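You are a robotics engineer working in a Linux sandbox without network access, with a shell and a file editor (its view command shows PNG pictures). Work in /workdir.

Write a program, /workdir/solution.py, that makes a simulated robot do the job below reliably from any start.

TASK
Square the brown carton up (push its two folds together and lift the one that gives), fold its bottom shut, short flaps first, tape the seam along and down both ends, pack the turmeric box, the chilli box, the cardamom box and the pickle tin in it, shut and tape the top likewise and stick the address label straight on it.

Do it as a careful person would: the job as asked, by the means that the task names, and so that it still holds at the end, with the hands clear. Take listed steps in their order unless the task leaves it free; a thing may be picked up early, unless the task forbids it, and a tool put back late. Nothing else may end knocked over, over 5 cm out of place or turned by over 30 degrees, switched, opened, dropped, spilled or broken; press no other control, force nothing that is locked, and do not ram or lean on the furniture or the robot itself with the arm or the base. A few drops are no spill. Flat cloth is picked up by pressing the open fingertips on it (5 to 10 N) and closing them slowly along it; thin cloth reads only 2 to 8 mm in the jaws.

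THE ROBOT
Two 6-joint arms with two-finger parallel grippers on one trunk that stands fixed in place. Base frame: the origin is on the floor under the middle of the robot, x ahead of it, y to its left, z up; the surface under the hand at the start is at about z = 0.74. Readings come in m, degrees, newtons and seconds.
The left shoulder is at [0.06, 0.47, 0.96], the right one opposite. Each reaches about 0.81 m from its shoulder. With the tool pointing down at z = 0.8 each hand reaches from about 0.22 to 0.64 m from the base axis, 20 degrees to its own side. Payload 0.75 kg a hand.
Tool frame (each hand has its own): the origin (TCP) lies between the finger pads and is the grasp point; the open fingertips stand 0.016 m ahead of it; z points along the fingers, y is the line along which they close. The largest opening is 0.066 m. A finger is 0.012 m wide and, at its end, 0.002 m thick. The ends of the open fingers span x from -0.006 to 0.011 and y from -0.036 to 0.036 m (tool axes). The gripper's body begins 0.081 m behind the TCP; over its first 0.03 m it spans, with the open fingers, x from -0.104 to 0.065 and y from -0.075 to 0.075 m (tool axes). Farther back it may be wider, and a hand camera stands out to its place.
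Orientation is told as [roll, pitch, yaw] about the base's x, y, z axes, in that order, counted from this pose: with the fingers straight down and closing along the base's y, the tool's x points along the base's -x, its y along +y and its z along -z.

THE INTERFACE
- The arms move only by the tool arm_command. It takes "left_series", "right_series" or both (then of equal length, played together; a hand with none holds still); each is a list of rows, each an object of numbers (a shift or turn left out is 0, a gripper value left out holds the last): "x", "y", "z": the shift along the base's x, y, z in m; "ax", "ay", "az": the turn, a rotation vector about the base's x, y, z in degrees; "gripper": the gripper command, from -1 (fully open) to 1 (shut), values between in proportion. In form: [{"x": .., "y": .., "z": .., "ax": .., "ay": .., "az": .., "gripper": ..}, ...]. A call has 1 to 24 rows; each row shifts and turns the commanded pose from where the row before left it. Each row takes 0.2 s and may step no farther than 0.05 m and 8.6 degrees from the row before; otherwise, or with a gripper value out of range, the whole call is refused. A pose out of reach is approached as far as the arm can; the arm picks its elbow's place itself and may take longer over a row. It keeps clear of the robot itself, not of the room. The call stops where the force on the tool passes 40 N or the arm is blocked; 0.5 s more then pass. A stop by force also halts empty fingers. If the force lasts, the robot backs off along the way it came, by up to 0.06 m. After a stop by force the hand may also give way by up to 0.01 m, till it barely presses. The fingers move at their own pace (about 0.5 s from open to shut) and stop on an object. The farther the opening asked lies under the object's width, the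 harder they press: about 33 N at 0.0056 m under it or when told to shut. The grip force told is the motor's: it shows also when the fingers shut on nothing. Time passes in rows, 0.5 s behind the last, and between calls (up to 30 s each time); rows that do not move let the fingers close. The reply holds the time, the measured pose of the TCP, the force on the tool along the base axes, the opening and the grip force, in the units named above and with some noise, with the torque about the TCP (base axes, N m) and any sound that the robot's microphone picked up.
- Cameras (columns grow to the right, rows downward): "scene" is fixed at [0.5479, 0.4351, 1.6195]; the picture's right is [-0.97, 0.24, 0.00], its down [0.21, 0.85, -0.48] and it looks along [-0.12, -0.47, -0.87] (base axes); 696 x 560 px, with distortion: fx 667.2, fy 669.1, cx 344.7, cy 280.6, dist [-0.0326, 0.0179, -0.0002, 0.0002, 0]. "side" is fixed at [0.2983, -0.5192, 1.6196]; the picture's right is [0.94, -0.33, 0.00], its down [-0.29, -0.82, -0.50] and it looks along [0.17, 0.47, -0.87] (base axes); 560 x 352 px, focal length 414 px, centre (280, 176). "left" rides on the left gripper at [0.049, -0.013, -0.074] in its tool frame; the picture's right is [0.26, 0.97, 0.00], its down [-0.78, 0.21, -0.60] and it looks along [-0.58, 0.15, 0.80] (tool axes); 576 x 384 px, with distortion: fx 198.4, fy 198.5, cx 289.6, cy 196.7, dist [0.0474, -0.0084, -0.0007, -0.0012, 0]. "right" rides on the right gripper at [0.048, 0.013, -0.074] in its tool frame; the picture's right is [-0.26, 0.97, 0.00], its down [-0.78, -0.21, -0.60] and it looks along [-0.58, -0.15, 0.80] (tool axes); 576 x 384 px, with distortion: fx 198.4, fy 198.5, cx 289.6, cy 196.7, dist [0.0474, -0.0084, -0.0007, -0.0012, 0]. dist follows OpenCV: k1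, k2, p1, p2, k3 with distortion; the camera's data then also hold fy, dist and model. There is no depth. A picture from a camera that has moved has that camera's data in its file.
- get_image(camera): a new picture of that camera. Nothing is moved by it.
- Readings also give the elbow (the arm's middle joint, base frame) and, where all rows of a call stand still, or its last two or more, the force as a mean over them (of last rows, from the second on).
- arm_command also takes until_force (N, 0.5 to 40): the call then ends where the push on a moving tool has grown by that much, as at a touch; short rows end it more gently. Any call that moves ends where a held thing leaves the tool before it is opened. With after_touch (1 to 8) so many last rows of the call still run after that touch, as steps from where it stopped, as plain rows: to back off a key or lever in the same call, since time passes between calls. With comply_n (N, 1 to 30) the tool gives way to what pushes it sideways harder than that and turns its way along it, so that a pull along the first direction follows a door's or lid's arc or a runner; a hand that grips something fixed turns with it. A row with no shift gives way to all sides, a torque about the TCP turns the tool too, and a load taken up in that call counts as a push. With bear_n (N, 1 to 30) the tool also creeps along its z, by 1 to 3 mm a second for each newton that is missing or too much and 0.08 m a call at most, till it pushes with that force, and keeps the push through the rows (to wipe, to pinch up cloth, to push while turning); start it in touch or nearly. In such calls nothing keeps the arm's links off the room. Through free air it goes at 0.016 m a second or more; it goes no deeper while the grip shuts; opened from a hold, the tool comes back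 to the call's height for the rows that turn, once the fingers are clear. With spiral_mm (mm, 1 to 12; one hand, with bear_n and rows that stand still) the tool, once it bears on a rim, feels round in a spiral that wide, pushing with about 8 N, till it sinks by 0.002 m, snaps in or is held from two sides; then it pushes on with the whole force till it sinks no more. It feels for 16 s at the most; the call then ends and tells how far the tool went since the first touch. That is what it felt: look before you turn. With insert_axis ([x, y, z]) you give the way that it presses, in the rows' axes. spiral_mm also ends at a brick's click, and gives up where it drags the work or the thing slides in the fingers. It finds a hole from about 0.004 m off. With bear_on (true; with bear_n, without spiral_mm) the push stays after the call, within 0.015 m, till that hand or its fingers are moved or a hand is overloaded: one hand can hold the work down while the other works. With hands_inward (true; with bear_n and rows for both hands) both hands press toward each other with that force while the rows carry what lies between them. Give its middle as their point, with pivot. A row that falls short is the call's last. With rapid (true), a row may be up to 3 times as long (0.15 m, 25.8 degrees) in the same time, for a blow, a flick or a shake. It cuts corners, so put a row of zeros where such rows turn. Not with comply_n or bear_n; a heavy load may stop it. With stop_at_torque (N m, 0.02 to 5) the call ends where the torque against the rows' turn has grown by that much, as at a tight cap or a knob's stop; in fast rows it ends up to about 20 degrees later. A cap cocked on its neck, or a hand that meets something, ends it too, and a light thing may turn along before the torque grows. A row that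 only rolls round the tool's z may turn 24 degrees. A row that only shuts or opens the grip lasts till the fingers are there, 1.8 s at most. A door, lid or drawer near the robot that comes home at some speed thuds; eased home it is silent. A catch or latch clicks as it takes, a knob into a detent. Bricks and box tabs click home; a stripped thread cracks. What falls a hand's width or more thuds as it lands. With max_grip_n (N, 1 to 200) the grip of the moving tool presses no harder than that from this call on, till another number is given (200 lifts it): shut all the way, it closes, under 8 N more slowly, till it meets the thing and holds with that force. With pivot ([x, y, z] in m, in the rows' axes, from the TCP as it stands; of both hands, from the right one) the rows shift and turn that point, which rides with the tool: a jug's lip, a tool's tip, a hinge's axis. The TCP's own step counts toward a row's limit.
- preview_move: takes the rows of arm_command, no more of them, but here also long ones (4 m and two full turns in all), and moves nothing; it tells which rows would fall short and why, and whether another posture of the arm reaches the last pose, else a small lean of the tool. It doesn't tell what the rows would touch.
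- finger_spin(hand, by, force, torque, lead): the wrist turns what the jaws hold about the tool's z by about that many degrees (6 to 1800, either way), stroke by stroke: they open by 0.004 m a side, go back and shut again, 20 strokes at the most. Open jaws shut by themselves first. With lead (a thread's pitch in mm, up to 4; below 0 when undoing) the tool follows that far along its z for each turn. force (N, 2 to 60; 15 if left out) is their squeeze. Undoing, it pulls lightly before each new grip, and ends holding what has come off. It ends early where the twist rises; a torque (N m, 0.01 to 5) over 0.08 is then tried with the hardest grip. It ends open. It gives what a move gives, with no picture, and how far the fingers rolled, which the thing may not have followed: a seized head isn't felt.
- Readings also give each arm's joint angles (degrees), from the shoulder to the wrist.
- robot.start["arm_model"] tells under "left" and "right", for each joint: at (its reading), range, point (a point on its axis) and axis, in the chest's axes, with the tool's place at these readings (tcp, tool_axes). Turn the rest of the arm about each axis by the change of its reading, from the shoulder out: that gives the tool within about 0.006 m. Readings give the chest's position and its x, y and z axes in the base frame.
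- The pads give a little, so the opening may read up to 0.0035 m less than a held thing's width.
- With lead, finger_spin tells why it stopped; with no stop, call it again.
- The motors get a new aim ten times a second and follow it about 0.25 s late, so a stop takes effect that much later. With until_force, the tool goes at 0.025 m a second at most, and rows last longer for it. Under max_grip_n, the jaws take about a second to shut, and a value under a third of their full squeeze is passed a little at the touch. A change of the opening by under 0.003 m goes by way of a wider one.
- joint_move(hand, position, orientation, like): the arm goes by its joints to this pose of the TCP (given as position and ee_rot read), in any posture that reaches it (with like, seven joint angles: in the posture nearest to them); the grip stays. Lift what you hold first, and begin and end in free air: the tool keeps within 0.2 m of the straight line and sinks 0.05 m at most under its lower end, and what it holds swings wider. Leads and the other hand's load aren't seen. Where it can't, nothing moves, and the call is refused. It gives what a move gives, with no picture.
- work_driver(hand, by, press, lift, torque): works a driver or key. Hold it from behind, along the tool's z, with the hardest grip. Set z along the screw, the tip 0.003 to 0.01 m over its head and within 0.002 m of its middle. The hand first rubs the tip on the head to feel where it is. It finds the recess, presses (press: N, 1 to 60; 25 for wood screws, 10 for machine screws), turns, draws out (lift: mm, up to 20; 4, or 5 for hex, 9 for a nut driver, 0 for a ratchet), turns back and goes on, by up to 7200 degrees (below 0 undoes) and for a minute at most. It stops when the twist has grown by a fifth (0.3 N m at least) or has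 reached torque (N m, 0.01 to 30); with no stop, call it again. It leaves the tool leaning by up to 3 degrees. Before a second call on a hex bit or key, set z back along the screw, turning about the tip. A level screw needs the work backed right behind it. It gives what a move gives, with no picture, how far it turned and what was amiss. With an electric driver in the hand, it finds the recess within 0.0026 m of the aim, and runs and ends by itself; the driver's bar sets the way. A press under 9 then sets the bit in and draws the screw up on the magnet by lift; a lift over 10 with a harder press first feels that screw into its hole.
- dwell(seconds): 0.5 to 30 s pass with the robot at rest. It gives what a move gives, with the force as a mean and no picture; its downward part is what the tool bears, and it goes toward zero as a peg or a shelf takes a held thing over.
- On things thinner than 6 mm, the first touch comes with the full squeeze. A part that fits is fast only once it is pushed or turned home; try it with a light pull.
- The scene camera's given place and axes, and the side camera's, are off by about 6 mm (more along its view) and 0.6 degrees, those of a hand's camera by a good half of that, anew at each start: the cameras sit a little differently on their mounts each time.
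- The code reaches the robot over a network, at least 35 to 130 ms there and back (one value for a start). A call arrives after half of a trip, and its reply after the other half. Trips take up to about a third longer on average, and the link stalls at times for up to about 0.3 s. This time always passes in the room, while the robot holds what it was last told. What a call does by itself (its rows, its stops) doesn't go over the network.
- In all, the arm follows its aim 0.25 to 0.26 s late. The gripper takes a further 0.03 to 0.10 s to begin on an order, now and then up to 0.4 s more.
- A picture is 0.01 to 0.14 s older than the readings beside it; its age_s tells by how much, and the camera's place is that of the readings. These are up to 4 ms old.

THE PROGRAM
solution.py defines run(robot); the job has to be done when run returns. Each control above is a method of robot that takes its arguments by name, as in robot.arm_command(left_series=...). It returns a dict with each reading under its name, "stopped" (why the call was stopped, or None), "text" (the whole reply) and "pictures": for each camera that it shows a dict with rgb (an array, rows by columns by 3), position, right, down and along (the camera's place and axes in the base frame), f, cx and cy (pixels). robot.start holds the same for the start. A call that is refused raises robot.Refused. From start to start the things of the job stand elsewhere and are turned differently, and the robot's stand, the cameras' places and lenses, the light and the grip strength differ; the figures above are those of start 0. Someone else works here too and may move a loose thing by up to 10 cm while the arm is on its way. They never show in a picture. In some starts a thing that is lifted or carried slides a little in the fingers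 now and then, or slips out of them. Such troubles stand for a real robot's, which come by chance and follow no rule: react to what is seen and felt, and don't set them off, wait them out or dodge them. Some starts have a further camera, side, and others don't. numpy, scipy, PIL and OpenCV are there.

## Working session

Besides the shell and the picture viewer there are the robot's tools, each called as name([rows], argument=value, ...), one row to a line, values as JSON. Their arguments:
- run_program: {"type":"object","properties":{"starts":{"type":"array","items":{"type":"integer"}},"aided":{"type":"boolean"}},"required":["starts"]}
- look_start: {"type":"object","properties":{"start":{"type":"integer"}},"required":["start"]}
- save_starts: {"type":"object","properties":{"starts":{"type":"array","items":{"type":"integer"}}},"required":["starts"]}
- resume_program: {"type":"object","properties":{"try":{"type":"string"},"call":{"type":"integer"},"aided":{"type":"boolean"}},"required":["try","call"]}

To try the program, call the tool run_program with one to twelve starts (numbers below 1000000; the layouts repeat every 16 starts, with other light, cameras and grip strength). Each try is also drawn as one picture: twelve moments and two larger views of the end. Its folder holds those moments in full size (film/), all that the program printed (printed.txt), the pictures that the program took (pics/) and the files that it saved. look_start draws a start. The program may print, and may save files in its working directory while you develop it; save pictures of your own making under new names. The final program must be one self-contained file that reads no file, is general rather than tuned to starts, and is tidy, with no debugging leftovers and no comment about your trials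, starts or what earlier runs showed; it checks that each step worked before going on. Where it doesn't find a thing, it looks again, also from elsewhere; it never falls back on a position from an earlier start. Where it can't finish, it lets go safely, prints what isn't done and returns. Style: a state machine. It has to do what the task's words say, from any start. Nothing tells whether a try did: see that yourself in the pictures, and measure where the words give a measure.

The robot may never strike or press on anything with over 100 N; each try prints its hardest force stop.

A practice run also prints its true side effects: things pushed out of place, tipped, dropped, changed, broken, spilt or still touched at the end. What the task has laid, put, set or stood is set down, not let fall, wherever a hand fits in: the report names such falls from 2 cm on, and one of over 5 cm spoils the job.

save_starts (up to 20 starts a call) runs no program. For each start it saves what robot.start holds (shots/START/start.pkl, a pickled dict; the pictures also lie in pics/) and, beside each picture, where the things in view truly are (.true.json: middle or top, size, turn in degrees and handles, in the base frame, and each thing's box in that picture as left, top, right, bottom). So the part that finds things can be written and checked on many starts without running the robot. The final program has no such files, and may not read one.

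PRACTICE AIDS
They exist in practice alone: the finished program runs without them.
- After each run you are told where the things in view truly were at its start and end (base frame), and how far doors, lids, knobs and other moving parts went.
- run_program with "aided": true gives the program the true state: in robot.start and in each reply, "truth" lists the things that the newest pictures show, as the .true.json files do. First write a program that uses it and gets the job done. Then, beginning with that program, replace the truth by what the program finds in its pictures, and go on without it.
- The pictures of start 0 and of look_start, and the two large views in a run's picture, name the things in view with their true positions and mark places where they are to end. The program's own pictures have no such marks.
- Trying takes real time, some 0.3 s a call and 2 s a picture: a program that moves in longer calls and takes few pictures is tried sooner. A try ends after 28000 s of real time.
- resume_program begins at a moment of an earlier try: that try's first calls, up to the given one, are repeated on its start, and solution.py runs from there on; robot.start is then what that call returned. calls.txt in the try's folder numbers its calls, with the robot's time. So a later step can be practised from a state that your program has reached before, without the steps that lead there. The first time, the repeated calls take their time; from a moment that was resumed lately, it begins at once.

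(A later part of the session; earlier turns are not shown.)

```bash
cd /workdir && cat src/10_geometry.py src/20_arms.py
```

```text
"""Square up a flat carton, tape its bottom, pack it, tape its top and label it.

Lengths are in metres and angles in degrees, in the robot's base frame.
"""
from collections import Counter, namedtuple
from dataclasses import dataclass, field, replace
from functools import lru_cache, partial
from itertools import product

import cv2
import numpy as np
from scipy.spatial.transform import Rotation

AHEAD, LEFT, UP = np.eye(3)
NONE = np.zeros(3)


class Trouble(Exception):
    """A step did not work."""


# ---------------------------------------------------------------- geometry

def sin(angle):
    return np.sin(np.radians(angle))


def cos(angle):
    return np.cos(np.radians(angle))


def vec(*values):
    return np.array(values, float)


def norm(v):
    return float(np.linalg.norm(v))


def unit(v):
    return np.asarray(v, float) / norm(v)


def heading(angle):
    return vec(cos(angle), sin(angle), 0)


def bearing(v):
    return float(np.degrees(np.arctan2(v[1], v[0])))


def wrap(angle, period=360):
    return (angle + period / 2) % period - period / 2


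def turn(rotvec):
    return cv2.Rodrigues(np.radians(np.asarray(rotvec, float)))[0]


def rotvec(matrix):
    return np.degrees(Rotation.from_matrix(matrix).as_rotvec())


def about_y(angle):
    c, s = cos(angle), sin(angle)
    return np.array([[c, 0, s], [0, 1, 0], [-s, 0, c]])


def about_z(angle):
    c, s = cos(angle), sin(angle)
    return np.array([[c, -s, 0], [s, c, 0], [0, 0, 1]])


def tool_axes(along, camera_side):
    """The tool pointing `along`, with its camera towards `camera_side`."""
    z = unit(along)
    x = unit(camera_side - z * (camera_side @ z))
    return np.column_stack([x, np.cross(z, x), z])


def leaning(towards, tilt):
    """The tool tilted from straight down `towards` a level direction, camera underneath."""
    return tool_axes(towards * sin(tilt) - UP * cos(tilt), -towards * cos(tilt) - UP * sin(tilt))


class Frame(namedtuple("Frame", "place axes")):
    def at(self, point):
        return self.place + self.axes @ point

    def carrying(self, other):
        return Frame(self.at(other.place), self.axes @ other.axes)


@lru_cache(maxsize=None)
def prism(sides):
    """The edges of the unit prism: their ends, and the outward normals of the two faces that meet there."""
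    faces = [heading(360 * k / sides) for k in range(sides)]
    corners = [heading(360 * (k + 0.5) / sides) / cos(180 / sides) for k in range(sides)]
    edges = [(corners[k - 1] + up, corners[k] + up, faces[k], up) for k in range(sides) for up in (UP, -UP)]
    return np.array(edges + [(corners[k - 1] - UP, corners[k - 1] + UP, faces[k - 1], faces[k]) for k in range(sides)])


class Box(namedtuple("Box", "middle axes half sides", defaults=(4,))):
    """A box, or with many sides a cylinder about its third axis."""

    def at(self, local):
        return self.middle + (local * self.half) @ self.axes.T

    def local(self, points):
        return (points - self.middle) @ self.axes / self.half

    def distance(self, points):
        beyond = np.abs((points - self.middle) @ self.axes)
        if self.sides > 4:
            beyond[..., :2] = np.linalg.norm(beyond[..., :2], axis=-1, keepdims=True) * vec(1, 0)
        beyond -= self.half
        return np.linalg.norm(np.maximum(beyond, 0), axis=-1) + np.minimum(beyond.max(axis=-1), 0)

    def hit(self, eye, points, limit=np.inf):
        """Whether the rays from the eye through the points meet the box, within `limit` times their distance."""
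        start = self.local(eye)
        way = self.local(points) - start + 1e-12
        near, far = np.sort([(-1 - start) / way, (1 - start) / way], axis=0)
        return np.maximum(near.max(axis=-1), 0) < np.minimum(far.min(axis=-1), limit)

    def outline(self, eye, spacing):
        """Local places along the outline that the eye sees, and its directions there."""
        edges = prism(self.sides)
        facing = edges[:, 2:] @ self.local(eye) > 1
        starts, ends = np.moveaxis(edges[facing[:, 0] != facing[:, 1], :2], 1, 0)
        ways = self.at(ends) - self.at(starts)
        lengths = np.linalg.norm(ways, axis=1)
        run = np.arange(spacing / 2, lengths.sum() - 1e-9, spacing)
        edge = np.searchsorted(np.cumsum(lengths), run)
        left = (np.cumsum(lengths)[edge] - run) / lengths[edge]
        return ends[edge] + (starts - ends)[edge] * left[:, None], ways[edge] / lengths[edge, None]


def clearance(balls, boxes):
    """The least gap between balls (rows of x, y, z, radius) and boxes."""
    return min((float((box.distance(balls[:, :3]) - balls[:, 3]).min()) for box in boxes), default=1.0)


# ---------------------------------------------------------------- arms

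WIDE = 0.066
FINGERTIP = vec(0.002, 0, 0.016)
PLATFORM = Box(vec(0, 0, 0.6), np.eye(3), vec(0.17, 0.7, 0.23))


class Goal(namedtuple("Goal", "place axes opening push", defaults=(None, None, None, NONE))):
    """Where an arm's working point is to go and the force it is to exert there; what is left out stays as it is."""

    def shifted(self, shift):
        return self._replace(place=self.place + shift)

    def pushing(self, force):
        return self._replace(push=force)


class Arm:
    """Kinematics of one arm, and what it was last told.

    True joint angles are the readings plus `offset`. Moves are planned in true
    angles and sent as the poses that the robot would read there.
    """
    ELBOW, FOREARM, HAND = vec(0.05955, 0, 0.3), 0.3, 0.1997
    LOW = vec(-170, -99, 33, -169, -100, -169)
    HIGH = vec(170, 65, 165, 169, 121, 169)
    OFFSET_SPREAD = vec(1.3, 0.6, 0.6, 2.7, 2.7, 2.7)
    FRICTION = vec(0.15, 0.85, 0.45, 0.05, 0.15, 0.15)  # how far each joint trails its aim
    STIFFNESS = np.radians(vec(50, 250, 227, 78, 60, 12))  # N m per degree

    def __init__(self, name):
        self.name = name
        self.sign = 1 if name == "right" else -1
        self.shoulder = vec(0.06, -0.47 * self.sign, 0.96)
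        self.offset = np.zeros(6)
        self.trailing = np.zeros(6)
        self.point, self.push = FINGERTIP, NONE
        self.reading = self.width = self.aim = self.told = None
        self.hold(None)

    def hold(self, thing, weight=0.0, balls=()):
        """Note what the hand holds, with balls round it in tool axes."""
        self.held, self.weight, self.load = thing, weight, np.reshape(balls, (-1, 4))

    def chain(self, q):
        """Elbow, wrist, TCP and tool axes."""
        upper = about_z(self.sign * q[0]) @ about_y(q[1])
        fore = upper @ about_y(q[2])
        axes = fore @ about_z(self.sign * q[3]) @ about_y(q[4]) @ about_z(self.sign * q[5])
        elbow = self.shoulder + upper @ self.ELBOW
        wrist = elbow + fore[:, 2] * self.FOREARM
        return elbow, wrist, wrist + axes[:, 2] * self.HAND, axes

    def pose(self, q):
        _, _, tcp, axes = self.chain(q)
        return Goal(tcp + axes @ self.point, axes)

    def postures(self, goal):
        """The joint angles, within their limits, that reach the goal."""
        wrist = goal.place - goal.axes @ (self.point + UP * self.HAND) - self.shoulder
        upper = norm(self.ELBOW)
        crook = np.degrees(np.arctan2(self.ELBOW[0], self.ELBOW[2]))
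        c = (wrist @ wrist - upper ** 2 - self.FOREARM ** 2) / (2 * upper * self.FOREARM)
        if abs(c) > 1:
            return []
        bend = np.degrees(np.arccos(c))
        lift = np.degrees(np.arctan2(norm(wrist[:2]), wrist[2])
                          - np.arctan2(self.FOREARM * sin(bend), upper + self.FOREARM * c))
        m = (about_z(bearing(wrist)) @ about_y(lift + bend)).T @ goal.axes
        pitch = np.degrees(np.arccos(np.clip(m[2, 2], -1, 1)))
        found = [vec(self.sign * bearing(wrist), lift - crook, bend + crook, self.sign * bearing(s * m[:, 2]),
                     s * pitch, self.sign * bearing(s * vec(-m[2, 0], m[2, 1]))) for s in (1, -1)]
        return [q for q in found if np.all((q - self.offset > self.LOW) & (q - self.offset < self.HIGH))]

    def follow(self, q, goal):
        """The posture for a goal near the pose at q, or None."""
        found = [p for p in self.postures(goal) if np.abs(p - q).max() < 60]
        return found[0] if found else None

    def balls(self, q, opening):
        """Balls round the fingers, hand, load and forearm."""
        elbow, wrist, tcp, axes = self.chain(q)
        hand = np.vstack([hand_balls(opening), self.load])
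        hand[:, :3] = tcp + hand[:, :3] @ axes.T
        return np.vstack([hand, np.c_[np.linspace(wrist, elbow, 7), np.full(7, 0.035)]])

    def room_along(self, path, boxes, bend=18, fitting=np.any):
        """The least gap to the boxes at the path's goals, in the best posture; -1 where it is out of reach."""
        def room(q):
            gaps = []
            for goal in path:
                q = self.follow(q, goal)
                if q is None or abs(q[4]) < bend:
                    return -1
                gaps.append(clearance(self.balls(q, path[0].opening or WIDE), boxes))
            return min(gaps)
        return max(map(room, filter(fitting, self.postures(path[0]))), default=-1)

    def first_possible(self, paths, boxes=()):
        """The first of the paths that the arm can follow from where it is, clear of any boxes.

        The robot keeps off its platform by the angles that it reads, so there those count too.
        """
        def clear(q):
            return (clearance(self.balls(q, self.width), boxes) > 0.004
                    and clearance(self.balls(q - self.offset, self.width), [PLATFORM]) > 0.011)
        for path in paths:
            rows = plan_lines({self: path}, {self: self.aim})
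            if rows and (not boxes or all(clear(row[self][0]) for row in rows)):
                return path
        raise Trouble("the %s arm does not reach" % self.name)

    def strain(self, q):
        """How far the joints yield to the push and to the load's weight."""
        def work(angles):
            _, _, tcp, axes = self.chain(angles)
            return (tcp + axes @ self.point) @ self.push + (tcp + axes @ self.point * 0.4)[2] * self.weight
        return np.degrees([work(q + d) - work(q - d) for d in np.eye(6) / 2]) / self.STIFFNESS

    @property
    def goal(self):
        return self.pose(self.aim)._replace(push=self.push)

    @property
    def hand(self):
        return Frame(*self.chain(self.reading + self.offset)[2:])

    @property
    def now(self):
        return self.pose(self.reading + self.offset)

    def by(self, shift, opening=None):
        return Goal(self.goal.place + shift, None, opening)

    def back(self, distance, opening=None):
        return self.by(-self.goal.axes[:, 2] * distance, opening)

    def settle(self):
        """Take the readings as what the arm is being told; right only where it presses on nothing."""
        self.push = NONE
        self.told = self.chain(self.reading + self.FRICTION * self.trailing + self.strain(self.reading))[2:]

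    def row(self, q, opening, push=NONE):
        """The row of arm_command that takes the arm on to the true angles q."""
        before = self.aim + self.strain(self.aim)
        self.aim, self.push = q, push
        q = q + self.strain(q)
        self.trailing = np.clip(self.trailing + (q - before) / 0.15, -1, 1)
        tcp, axes = self.chain(q - self.offset + self.FRICTION * self.trailing)[2:]
        shift, twist = tcp - self.told[0], rotvec(axes @ self.told[1].T)
        shift *= 0.0499 / max(0.0499, norm(shift))
        twist *= 8.55 / max(8.55, norm(twist))
        self.told = self.told[0] + shift, turn(twist) @ self.told[1]
        row = dict(zip(("x", "y", "z", "ax", "ay", "az"), map(float, np.r_[shift, twist])))
        if opening is not None:
            row["gripper"] = float(np.clip(1 - 2 * opening / WIDE, -1, 1))
        return row


def hand_balls(opening):
    half = opening / 2
    side = [(x, half + r, z, r) for z, r, xs in ((0.012, 0.003, (-0.003, 0.008)), (-0.005, 0.004, (-0.008, 0.01)),
                                                 (-0.025, 0.007, (-0.011, 0.012)), (-0.05, 0.011, (-0.017, 0.017)))
            for x in xs] + [(0, 0.058, -0.095, 0.017), (0, 0.03, -0.095, 0.022)]
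    middle = [(0.054, 0.013, -0.087, 0.012), (0.054, -0.013, -0.087, 0.012), (-0.081, 0, -0.105, 0.027),
              (-0.045, 0, -0.12, 0.02), (0, 0, -0.115, 0.033), (0, 0, -0.155, 0.033)]
    return np.array(side + [(x, -y, z, r) for x, y, z, r in side] + middle)


def wrist_down(q):
    return q[4] > 0


def wrist_for_gun(q):
    return q[4] > 0 and q[5] > 0


def between(start, end, part):
    return Goal(start.place + (end.place - start.place) * part,
                turn(rotvec(end.axes @ start.axes.T) * part) @ start.axes, end.opening,
                start.push + (end.push - start.push) * part)


def completed(goal, before):
    if goal.place is None:
        goal = goal._replace(place=before.place, push=before.push)
    return goal._replace(axes=before.axes) if goal.axes is None else goal


def carried(goal, middle, *stages):
    """The goals of a hand on a thing that makes each (shift, turn about its middle) in turn."""
    path = [goal]
    for shift, twist in stages:
        count = int(norm(twist) / 6) + 1
        part = turn(twist / count)
        for _ in range(count):
            place, axes, _, push = path[-1]
            path.append(Goal(middle + part @ (place - middle) + shift / count, part @ axes, None, part @ push))
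            middle = middle + shift / count
    return path[1:]


def plan_lines(paths, starts, step=0.035):
    """Rows of {arm: (angles, opening)} along straight lines through the goals, the arms in step.

    Gives None where a line leaves the arm's reach.
    """
    rows, q, pushes = [], dict(starts), {arm: arm.push for arm in paths}
    for k in range(max(map(len, paths.values()))):
        legs = {}
        for arm, path in paths.items():
            start = arm.pose(q[arm])._replace(push=pushes[arm])
            legs[arm] = start, completed(path[k] if k < len(path) else Goal(), start)
            pushes[arm] = legs[arm][1].push
        count = 1.0
        for arm, (start, end) in legs.items():
            length, angle = norm(end.place - start.place), norm(rotvec(end.axes @ start.axes.T))
            count = max(count, length / step, angle / 7, (length + np.radians(angle) * norm(arm.point)) / 0.04,
                        norm(end.push - start.push) / 3)
        done, stride = 0.0, 1 / np.ceil(count)
        while done < 1 - 1e-6:
            for share in (1, 1 / 2, 1 / 4, 1 / 8, 1 / 16):
                part = min(1.0, done + stride * share)
                new = {arm: arm.follow(q[arm], between(*legs[arm], part)) for arm in paths}
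                if all(p is not None and np.abs(p - q[arm]).max() < 12 for arm, p in new.items()):
                    break
            else:
                return None
            done, q = part, new
            rows.append({arm: (q[arm], *between(*legs[arm], part)[2:]) for arm in paths})
    return rows


def plan_swing(arm, postures):
    """Joint angles, row by row, straight from each posture to the next."""
    rows = []
    for start, end in zip(postures, postures[1:]):
        poses = [arm.chain(q)[2:] for q in np.linspace(start, end, 9)]
        pace = max(max(norm(b[0] - a[0]) / 0.042, norm(rotvec(b[1] @ a[1].T)) / 7.5) for a, b in zip(poses, poses[1:]))
        rows += list(np.linspace(start, end, int(max(8 * pace, np.abs(end - start).max() / 11)) + 2)[1:])
    return rows


class Body:
    """Both arms, moved through the robot's controls."""
    REST = vec(5, -35, 105, 0, 80, 0)

    def __init__(self, robot, obstacles):
        self.robot = robot
        self.obstacles = obstacles
        self.left, self.right = self.arms = Arm("left"), Arm("right")
        self.heard = ""
        self.take(robot.start)
        for arm in self.arms:
            self.start_afresh(arm)

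    def take(self, reply):
        for arm in self.arms:
            arm.reading = np.delete(np.asarray(reply[arm.name + "_joint angles"], float), 2)
            arm.width = reply[arm.name + "_gripper_width"]
        self.time = reply["t"]
        self.heard += str(reply.get("heard") or "")

    @staticmethod
    def start_afresh(arm):
        arm.settle()
        arm.aim = arm.reading + arm.offset

    def play(self, rows, **options):
        """Send planned rows; tells whether they ran to their end."""
        for first in range(0, len(rows), 24):
            part, began = rows[first:first + 24], self.time
            series = {arm.name + "_series": [arm.row(*row[arm]) for row in part] for arm in part[0]}
            reply = self.robot.arm_command(**series, **options)
            self.take(reply)
            if reply["stopped"] or self.time - began < 0.2 * len(part):
                for arm in part[0]:
                    self.start_afresh(arm)
                return False
        return True

    def move(self, left=None, right=None, step=0.035, may_stop=False, **options):
        """Go along straight lines through a goal, or a list of goals, for either hand."""
        paths = {arm: [path] if isinstance(path, Goal) else path
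                 for arm, path in zip(self.arms, (left, right)) if path is not None}
        rows = plan_lines(paths, {arm: arm.aim for arm in paths}, step)
        if rows is None:
            raise Trouble("a move leads out of reach")
        ended = self.play(rows, **options)
        if not ended and not may_stop:
            raise Trouble("a move was stopped")
        return ended

    def move_one(self, arm, path, **options):
        return self.move(**{arm.name: path}, **options)

    def retreat(self, arm, *paths):
        """Follow the first of these paths that is in reach, as far as it goes."""
        self.move_one(arm, arm.first_possible([*paths, [arm.by(NONE)]]), step=0.015, may_stop=True)

    def correct(self, *arms):
        """In free air, take out what the hands have come to rest beside their goals."""
        for _ in range(2):
            off = [arm for arm in arms if norm(arm.now.place - arm.goal.place) > 0.0025]
            for arm in arms:
                arm.settle()
            if not off:
                return
            goals = {arm.name: arm.goal for arm in off}
            for arm in off:
                self.start_afresh(arm)
            self.move(**goals)

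    def room(self, arm, q, opening):
        """How near the arm in this posture comes to things or to the other arm."""
        other = self.right if arm is self.left else self.left
        mine, theirs = arm.balls(q, opening), other.balls(other.aim, other.width)
        gaps = np.linalg.norm(mine[:, None, :3] - theirs[:, :3], axis=2) - mine[:, 3:] - theirs[:, 3]
        return min(clearance(mine, self.obstacles()), float(gaps.min()) - 0.015)

    def free_way(self, arm, end, opening):
        """Joint angles, row by row, of the shortest way to a posture that keeps clear, if need be back and up first."""
        def ways_out(q):
            place, axes = arm.pose(q)[:2]
            inwards, back = unit((arm.shoulder - place) * vec(1, 1, 0)), -axes[:, 2] * 0.06

            def moved(shift):
                near = (arm.follow(q, Goal(place + shift + inwards * nearer, axes)) for nearer in (0, 0.05, 0.1))
                return next((p for p in near if p is not None), q + vec(0, -110 * shift[2], 0, 0, 0, 0))
            return [[q], [q, moved(back)]] + [way for up in (0.06, 0.13, 0.22) for way in
                                              ([q, moved(UP * up)], [q, moved(back), moved(back + UP * up)])]

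        @lru_cache(maxsize=None)
        def spare_between(*postures):
            """The room beyond what is wanted, which is the more the farther the hand is from both ends."""
            spare = 1.0
            for q in plan_swing(arm, np.array(postures)):
                room = self.room(arm, q, opening) / (2 if abs(q[4]) < 14 else 1)
                wanted = min(0.04, *(there + norm(arm.pose(q).place - place) / 6 for place, there in ends))
                spare = min(spare, room - wanted if room > least else -1)
            return spare
        ends = [(arm.pose(q).place, self.room(arm, q, opening)) for q in (arm.aim, end)]
        least, best = min(0.01, *(there for _, there in ends)) - 0.005, (-1, None)
        ways = [out + middle + home[::-1] for out, middle, home in product(ways_out(arm.aim), ([], [self.REST]), ways_out(end))]
        for way in sorted(ways, key=lambda postures: np.linalg.norm(np.diff(postures, axis=0), axis=1).sum()):
            spare = min(spare_between(tuple(a), tuple(b)) for a, b in zip(way, way[1:]))
            if spare > best[0] + 0.002:
                best = spare, way
            if spare > -0.005:
                break
        if best[1] is None:
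            raise Trouble("no free way for the %s arm" % arm.name)
        return plan_swing(arm, best[1])

    def swing(self, arm, end, opening=None):
        """Go through free air to a posture."""
        way = self.free_way(arm, end, max(arm.width, opening or 0))
        bent = np.array([abs(q[4] - arm.offset[4]) > 14 for q in way])
        for rows in np.split(way, np.flatnonzero(np.diff(bent)) + 1):
            stretched = abs(rows[0][4] - arm.offset[4]) <= 14
            if not (self.by_joints(arm, rows[-1]) if stretched else self.play([{arm: (q, opening)} for q in rows])):
                raise Trouble("the %s arm was stopped on its way" % arm.name)
        arm.settle()

    def swing_both(self, *ends):
        """Take both arms at once, in an upward bow, to postures high over the table and each on its own side."""
        count = max(len(plan_swing(arm, [arm.aim, end])) for arm, end in zip(self.arms, ends))
        bow = vec(0, -min(count * 0.6, 12), 0, 0, 0, 0)
        rows = [{arm: (arm.aim + (end - arm.aim) * part + bow * sin(180 * part), None if arm.held else WIDE)
                 for arm, end in zip(self.arms, ends)} for part in np.linspace(0, 1, int(count * 1.2) + 2)[1:]]
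        if not self.play(rows + rows[-1:]):
            raise Trouble("an arm was stopped on its way")

    def by_joints(self, arm, q):
        """Go straight to a posture by the joints, as a nearly stretched wrist must; tells whether it got there."""
        tcp, axes = arm.chain(q - arm.offset)[2:]
        told = Rotation.from_matrix(axes @ np.diag([-1.0, 1, -1])).as_euler("xyz", degrees=True)
        reply = self.robot.joint_move(hand=arm.name, position=tcp.tolist(), orientation=told.tolist(),
                                      like=np.insert(q - arm.offset, 2, 0).tolist())
        self.take(reply)
        arm.aim, arm.told = q, (tcp, axes)
        if reply["stopped"]:
            self.start_afresh(arm)
        return not reply["stopped"]

    def choose(self, arm, paths, touching, fitting=np.any):
        """The first path, with its starting posture, that keeps the wrist bent and meets nothing but `touching`.

        Failing that, the one that comes nearest to it; None if none can be followed.
        """
        best, boxes = None, self.obstacles(touching, "table")
        for path in paths:
            for q in sorted(filter(fitting, arm.postures(path[0])), key=lambda p: np.abs(p - arm.aim).sum()):
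                postures = [row[arm][0] for row in plan_lines({arm: path}, {arm: q}) or ()]
                room = min((clearance(arm.balls(p, path[0].opening or arm.width), boxes) for p in postures), default=-1)
                if room > -0.016:
                    lack = max(18 - min(abs(p[4]) for p in postures), 0) + max(0.004 - room, 0) * 3000
                    if not lack:
                        return path, q
                    if best is None or lack < best[0] - 1:
                        best = lack, path, q
        return best and best[1:]

    def approach(self, arm, paths, touching="carton", fitting=np.any):
        """Go through free air to the start of the best of these paths, and give that path."""
        chosen = self.choose(arm, paths, touching, fitting)
        if not chosen:
            raise Trouble("the %s arm has no way to the %s" % (arm.name, touching))
        path, q = chosen
        self.swing(arm, q, path[0].opening)
        self.correct(arm)
        return path

    def rest(self, *arms):
        for arm in arms:
            if np.abs(arm.aim - self.REST).max() > 10:
                self.swing(arm, self.REST)
```

```bash
cd /workdir && cat src/30_things.py
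```

```text
# ---------------------------------------------------------------- things

TABLE = 0.74
Table = namedtuple("Table", "height near left")  # with the x of its near edge and the y of its left one


@dataclass
class Thing:
    """Something on the table. Its `solids` are coloured shapes to know it by, the most telling one first."""
    x: float
    y: float
    yaw: float
    table: float

    YAWS = range(-48, 49, 12)  # to try in a search
    AREA = (0.24, 0.74), (-0.25, 0.55)  # to search in
    PERIOD = 180  # of its yaw
    DRAG = range(30, 62, 3), 0.015, 9  # the hand's tilts, opening and push for sliding it by its `top`
    spread = (0.02, 0.02, 15)  # of its values, from one look to the next

    @property
    def values(self):
        return vec(self.x, self.y, self.yaw)

    def with_values(self, values):
        return replace(self, x=values[0], y=values[1], yaw=values[2])

    @property
    def foot(self):
        return vec(self.x, self.y, self.table)

    def become(self, other):
        """Take on what was seen; gives how far that moves it."""
        moved = norm(other.foot - self.foot) + abs(np.radians(other.yaw - self.yaw)) * self.patch()[1].half.max()
        vars(self).update(vars(other))
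        return moved

    def forms(self):
        """What it may look like after a mishap."""
        return [self]

    def surroundings(self):
        """The area in which it may turn up after it has been seen."""
        return self.AREA

    def patch(self):
        """The colour and the rough shape to search for."""
        return self.solids()[0]

    def boxes(self):
        """What the arms have to keep clear of."""
        return [box for _, box in self.solids()]


class Flat(Thing):
    """The flat carton, from the middle of the fold that lies on the table; `yaw` points to its top flaps."""
    AREA = (0.24, 0.76), (-0.72, 0.3)
    LONG, SHORT, HALF_HEIGHT = 0.24, 0.17, 0.1365
    DRAG = (0, 15, 28), WIDE, 12
    corner = 2.0  # how far its outer folds are open

    @property
    def along(self):
        return heading(self.yaw + 90)

    @property
    def top(self):
        return self.at(0.03, 0, 0.014)

    def at(self, along, ahead, up):
        return self.foot + UP * up + self.along * along + heading(self.yaw) * ahead

    def forms(self):
        place = self.x, self.y, wrap(self.yaw, 180), self.table
        return [Flat(*place), Carton(*place)] + [Tube(*place, corner) for corner in (15, 35, 55, 75, 90)]

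    def patch(self):
        overhang, half = self.SHORT * cos(self.corner), self.SHORT / 2 * sin(self.corner) + 0.004
        return "card", Box(self.at((self.LONG - overhang) / 2, 0, half), about_z(self.yaw),
                           vec(self.HALF_HEIGHT, (self.LONG + overhang) / 2, half))

    def solids(self):
        """Each wall, and the strip that its two flaps make."""
        side, ahead = self.SHORT * (UP * sin(self.corner) - self.along * cos(self.corner)), heading(self.yaw)
        folds = [self.at(0, 0, 0.004), self.at(self.LONG, 0, 0.004)]
        folds, found = folds + [fold + side for fold in folds[::-1]], []
        for start, end, half in zip(folds, folds[1:] + folds, (0.0515, 0.0475) * 2):
            axes = np.column_stack([ahead, unit(end - start), np.cross(ahead, unit(end - start))])
            wall = Box((start + end) / 2 - axes[:, 2] * 0.002, axes, vec(half, norm(end - start) / 2, Carton.BOARD / 2))
            found += [("card", wall), ("card", wall._replace(half=wall.half + vec(Carton.FLAP, -Carton.BOARD, 0)))]
        return found


@dataclass
class Tube(Flat):
    """The opened carton, lying on a long wall."""
    corner: float = 90.0

    spread = Thing.spread + (10,)

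    @property
    def values(self):
        return vec(self.x, self.y, self.yaw, self.corner)

    def with_values(self, values):
        return replace(super().with_values(values), corner=values[3])


@dataclass
class Carton(Thing):
    """The standing carton.

    `along` runs down the seam to the end on the robot's left, `across` to the
    far side; `rim` is the height of the upper short flaps' folds.
    """
    upright: bool = False  # on its shut bottom, not on its open top flaps
    corner: float = 90.0  # the angle in the near left corner
    flaps: np.ndarray = field(default_factory=lambda: np.zeros(4))  # how far left, right, near and far are folded in

    LENGTH, WIDTH, DEPTH, FLAP, BOARD = 0.244, 0.174, 0.094, 0.085, 0.0035
    STEP = 0.004  # the long flaps fold this much beyond the short ones
    YAWS, AREA = range(-80, 100, 20), Flat.AREA
    # Where the flaps come to rest if they are let go at each stage of shutting.
    STAGES = (45, 55, 0, 0), (45, 90, 0, 0), (82, 90, 35, 0), (82, 90, 35, 35), (86, 90, 54, 54), (90, 90, 90, 90)

    @property
    def values(self):
        return vec(self.x, self.y, self.yaw, self.corner, *np.where(self.flaps < 10, 0, self.flaps))

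    @property
    def spread(self):
        return Thing.spread + (6, *np.where(self.flaps < 10, 1.5, 8))  # uncreased flaps stand straight

    def with_values(self, values):
        return replace(super().with_values(values), corner=values[3], flaps=np.array(values[4:]))

    @property
    def rim(self):
        return self.table + self.DEPTH + self.STEP + (self.BOARD / 2 if self.upright else self.FLAP)

    @property
    def along(self):
        return heading(self.yaw + 90)

    @property
    def across(self):
        return heading(self.yaw)

    def at(self, along, across, up):
        return vec(self.x, self.y, self.rim + up) + self.along * along + heading(self.yaw + self.corner - 90) * across

    @property
    def taped(self):
        """Whether the long flaps lie flat, as they do by themselves only under tape."""
        return self.flaps[2:].max() > 78

    def forms(self):
        if not self.upright and self.flaps.max() < 20:
            return [self] + Flat(self.x, self.y, 0, self.table).forms()
        return [self] + [replace(self, flaps=vec(*flaps)) for flaps in self.STAGES]

    def patch(self):
        half = (self.rim - self.table) / 2
        return "card", Box(self.foot + UP * half, about_z(self.yaw), vec(self.WIDTH / 2, self.LENGTH / 2, half))

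    def solids(self):
        """The floor, the four walls, down to the table, and the four upper flaps."""
        walls, flaps = [Box(self.foot + UP * self.BOARD, about_z(self.yaw), vec(0.085, 0.118, self.BOARD / 2))], []
        ends = heading(self.yaw + self.corner)
        for middle, outwards, width, angle in zip(
                (self.at(self.LENGTH / 2, 0, 0), self.at(-self.LENGTH / 2, 0, 0),
                 self.at(0, -self.WIDTH / 2, self.STEP), self.at(0, self.WIDTH / 2, self.STEP)),
                (ends, -ends, -self.across, self.across), (self.WIDTH, self.WIDTH, self.LENGTH, self.LENGTH),
                self.flaps):
            axes, height = about_z(bearing(outwards)), middle[2] - self.table
            walls.append(Box(middle - UP * height / 2, axes, vec(self.BOARD, width, height) / 2))
            axes = axes @ about_y(-angle)
            flaps.append(Box(middle + axes[:, 2] * self.FLAP / 2, axes,
                             vec(self.BOARD, width - 3 * self.BOARD, self.FLAP) / 2))
        return [("card", panel) for panel in walls + flaps]


class Gun(Thing):
    """The tape gun, from its handle. Its axes run to the nose, to the roll's side, and along the roller."""
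    YAWS, AREA, PERIOD = range(-45, 61, 15), ((0.3, 0.85), (-0.85, -0.25)), 360
    ROLLER, HUB, GRIP, WEIGHT = vec(0.2355, -0.0325, 0), vec(0.132, 0.0263, 0), vec(0.048, 0, -0.007), 4.0
    PARTS = (("red", HUB + UP * 0.025, (0.0373, 0.0373, 0.001), 24),
             ("red", (0.0076, 0, 0), (0.0647, 0.0098, 0.0147), 4),
             ("tape", HUB, (0.0528, 0.0528, 0.0248), 24),
             ("tape", ROLLER, (0.012, 0.012, 0.0248), 12))
    BALLS = np.array([(-0.05, 0, 0, 0.025), (0, 0, 0, 0.025), (0.132, 0.0275, 0, 0.056), (0.225, -0.025, 0, 0.028)])

    @property
    def frame(self):
        return Frame(self.foot + UP * 0.029, about_z(self.yaw))

    @classmethod
    def in_jaws(cls, values):
        """Its frame in tool axes, where it has slid and turned by these values since it was gripped."""
        axes = turn(values[3:]) @ np.diag([1.0, -1, -1])
        return Frame(values[:3] - axes @ cls.GRIP, axes)

    def solids(self, frame=None):
        frame = frame or self.frame
        return [(kind, Box(frame.at(middle), frame.axes, vec(*half), sides)) for kind, middle, half, sides in self.PARTS]

    def boxes(self):
        nose = Box(self.frame.at((0.17, -0.012, 0)), self.frame.axes, vec(0.08, 0.033, 0.029))
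        return [box for _, box in self.solids()[-3:-1]] + [nose]


@dataclass
class FallenGun(Gun):
    """The tape gun after it has slipped from the jaws."""
    roll: int = 0  # about its handle

    YAWS, AREA = range(0, 360, 15), ((0.2, 0.9), (-0.95, -0.2))
    DRAG = range(0, 62, 12), 0.03, 14
    END, LENGTH = vec(-0.03, 0, 0), 0.278  # where it is picked up, and how far it hangs from there
    LIES = {0: (0.029, 0), 180: (0.021, 4), -90: (0.032, 21), 90: (0.017, 7)}  # the handle's height and slope at each roll

    @property
    def frame(self):
        height, slope = self.LIES[self.roll]
        return Frame(self.foot + UP * height, about_z(self.yaw) @ about_y(-slope) @ turn(AHEAD * self.roll))

    @property
    def top(self):
        return self.frame.at(self.HUB) + UP * 0.034

    def forms(self):
        return [replace(self, roll=roll) for roll in self.LIES]

    def patch(self):
        kind, handle = self.solids()[-3]
        return kind, handle._replace(axes=about_z(self.yaw))

    def solids(self, frame=None):
        """Its hub counts only where it faces up."""
        return super().solids(frame)[bool(self.roll):]


GOODS = {"turmeric box": ("yellow", (0.09, 0.05, 0.034)), "chilli box": ("red", (0.09, 0.05, 0.034)),
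         "cardamom box": ("green", (0.075, 0.045, 0.03)), "pickle tin": ("tin", (0.056, 0.056, 0.042))}

# How a good is gripped: tilted along it, tilted across it, rolled about the fingers, and how far behind its middle.
Hold = namedtuple("Hold", "tilt aside roll behind", defaults=(0, 0, 0.0))


@dataclass
class Good(Thing):
    """A thing to be packed; the jaws take it across its second size."""
    name: str
    lie: tuple = (0, 1, 2)  # which of its sizes run along it, across it and up
    fallen: bool = False  # from the jaws

    YAWS, ROUNDING = range(0, 180, 15), 0.00045
    LIES = (0, 1, 2), (0, 2, 1), (1, 2, 0)

    @property
    def size(self):
        return np.take(GOODS[self.name][1], self.lie)

    @property
    def round(self):
        return self.size[0] == self.size[1]

    @property
    def top(self):
        return self.foot + vec(-0.01, 0, self.size[2] + 0.004)

    @property
    def grip_height(self):
        return max(0.025, self.size[2] - 0.025)

    def forms(self):
        return [replace(self, lie=lie) for lie in self.LIES] if self.fallen else [self]

    def surroundings(self):
        reach = 0.3 if self.fallen else 0.17
        return [(middle - reach, middle + reach) for middle in (self.x, self.y)]

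    def solids(self):
        kind, size = GOODS[self.name]
        axes = about_z(0 if self.round else self.yaw) @ np.eye(3)[list(self.lie)]
        return [(kind, Box(self.foot + UP * self.size[2] / 2, axes, vec(*size) / 2 - self.ROUNDING,
                           24 if kind == "tin" else 4))]

    def balls(self):
        middle = self.foot + UP * self.size[2] / 2
        reach = heading(self.yaw) * (self.size[0] - self.size[1] * 0.9) / 2
        return np.array([(*(middle + reach * k), self.size[1] * 0.55) for k in (-1, 0, 1)])

    def turns(self):
        """The same good under each yaw that it looks the same in."""
        return [replace(self, yaw=self.yaw + a) for a in range(0, 360, 30 if self.round else 180)]

    def grasp(self, hold, lift=0.0, opening=None):
        towards = heading(self.yaw)
        axes = turn(towards * hold.aside) @ leaning(towards, hold.tilt) @ about_z(hold.roll)
        tcp = self.foot + UP * (self.grip_height + lift) - towards * hold.behind
        return Goal(tcp + axes @ FINGERTIP, axes, opening)


class Feeder(Thing):
    """The label feeder, from the label's middle; `yaw` points away from the label's free end."""
    LABEL, HEIGHT = vec(0.115, 0.077, 0.0002), 0.0755
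    AREA = (0.4, 0.82), (-0.25, 0.55)

    def solids(self):
        return [("paper", Box(self.foot + UP * self.HEIGHT, about_z(self.yaw), self.LABEL / 2))]

    def boxes(self):
        axes = about_z(self.yaw)
        return [Box(self.foot + axes @ vec(ahead, 0, self.HEIGHT / 2), axes, vec(*size, self.HEIGHT) / 2)
                for ahead, size in ((0, self.LABEL[:2]), (0.026, (0.118, 0.12)))]
```

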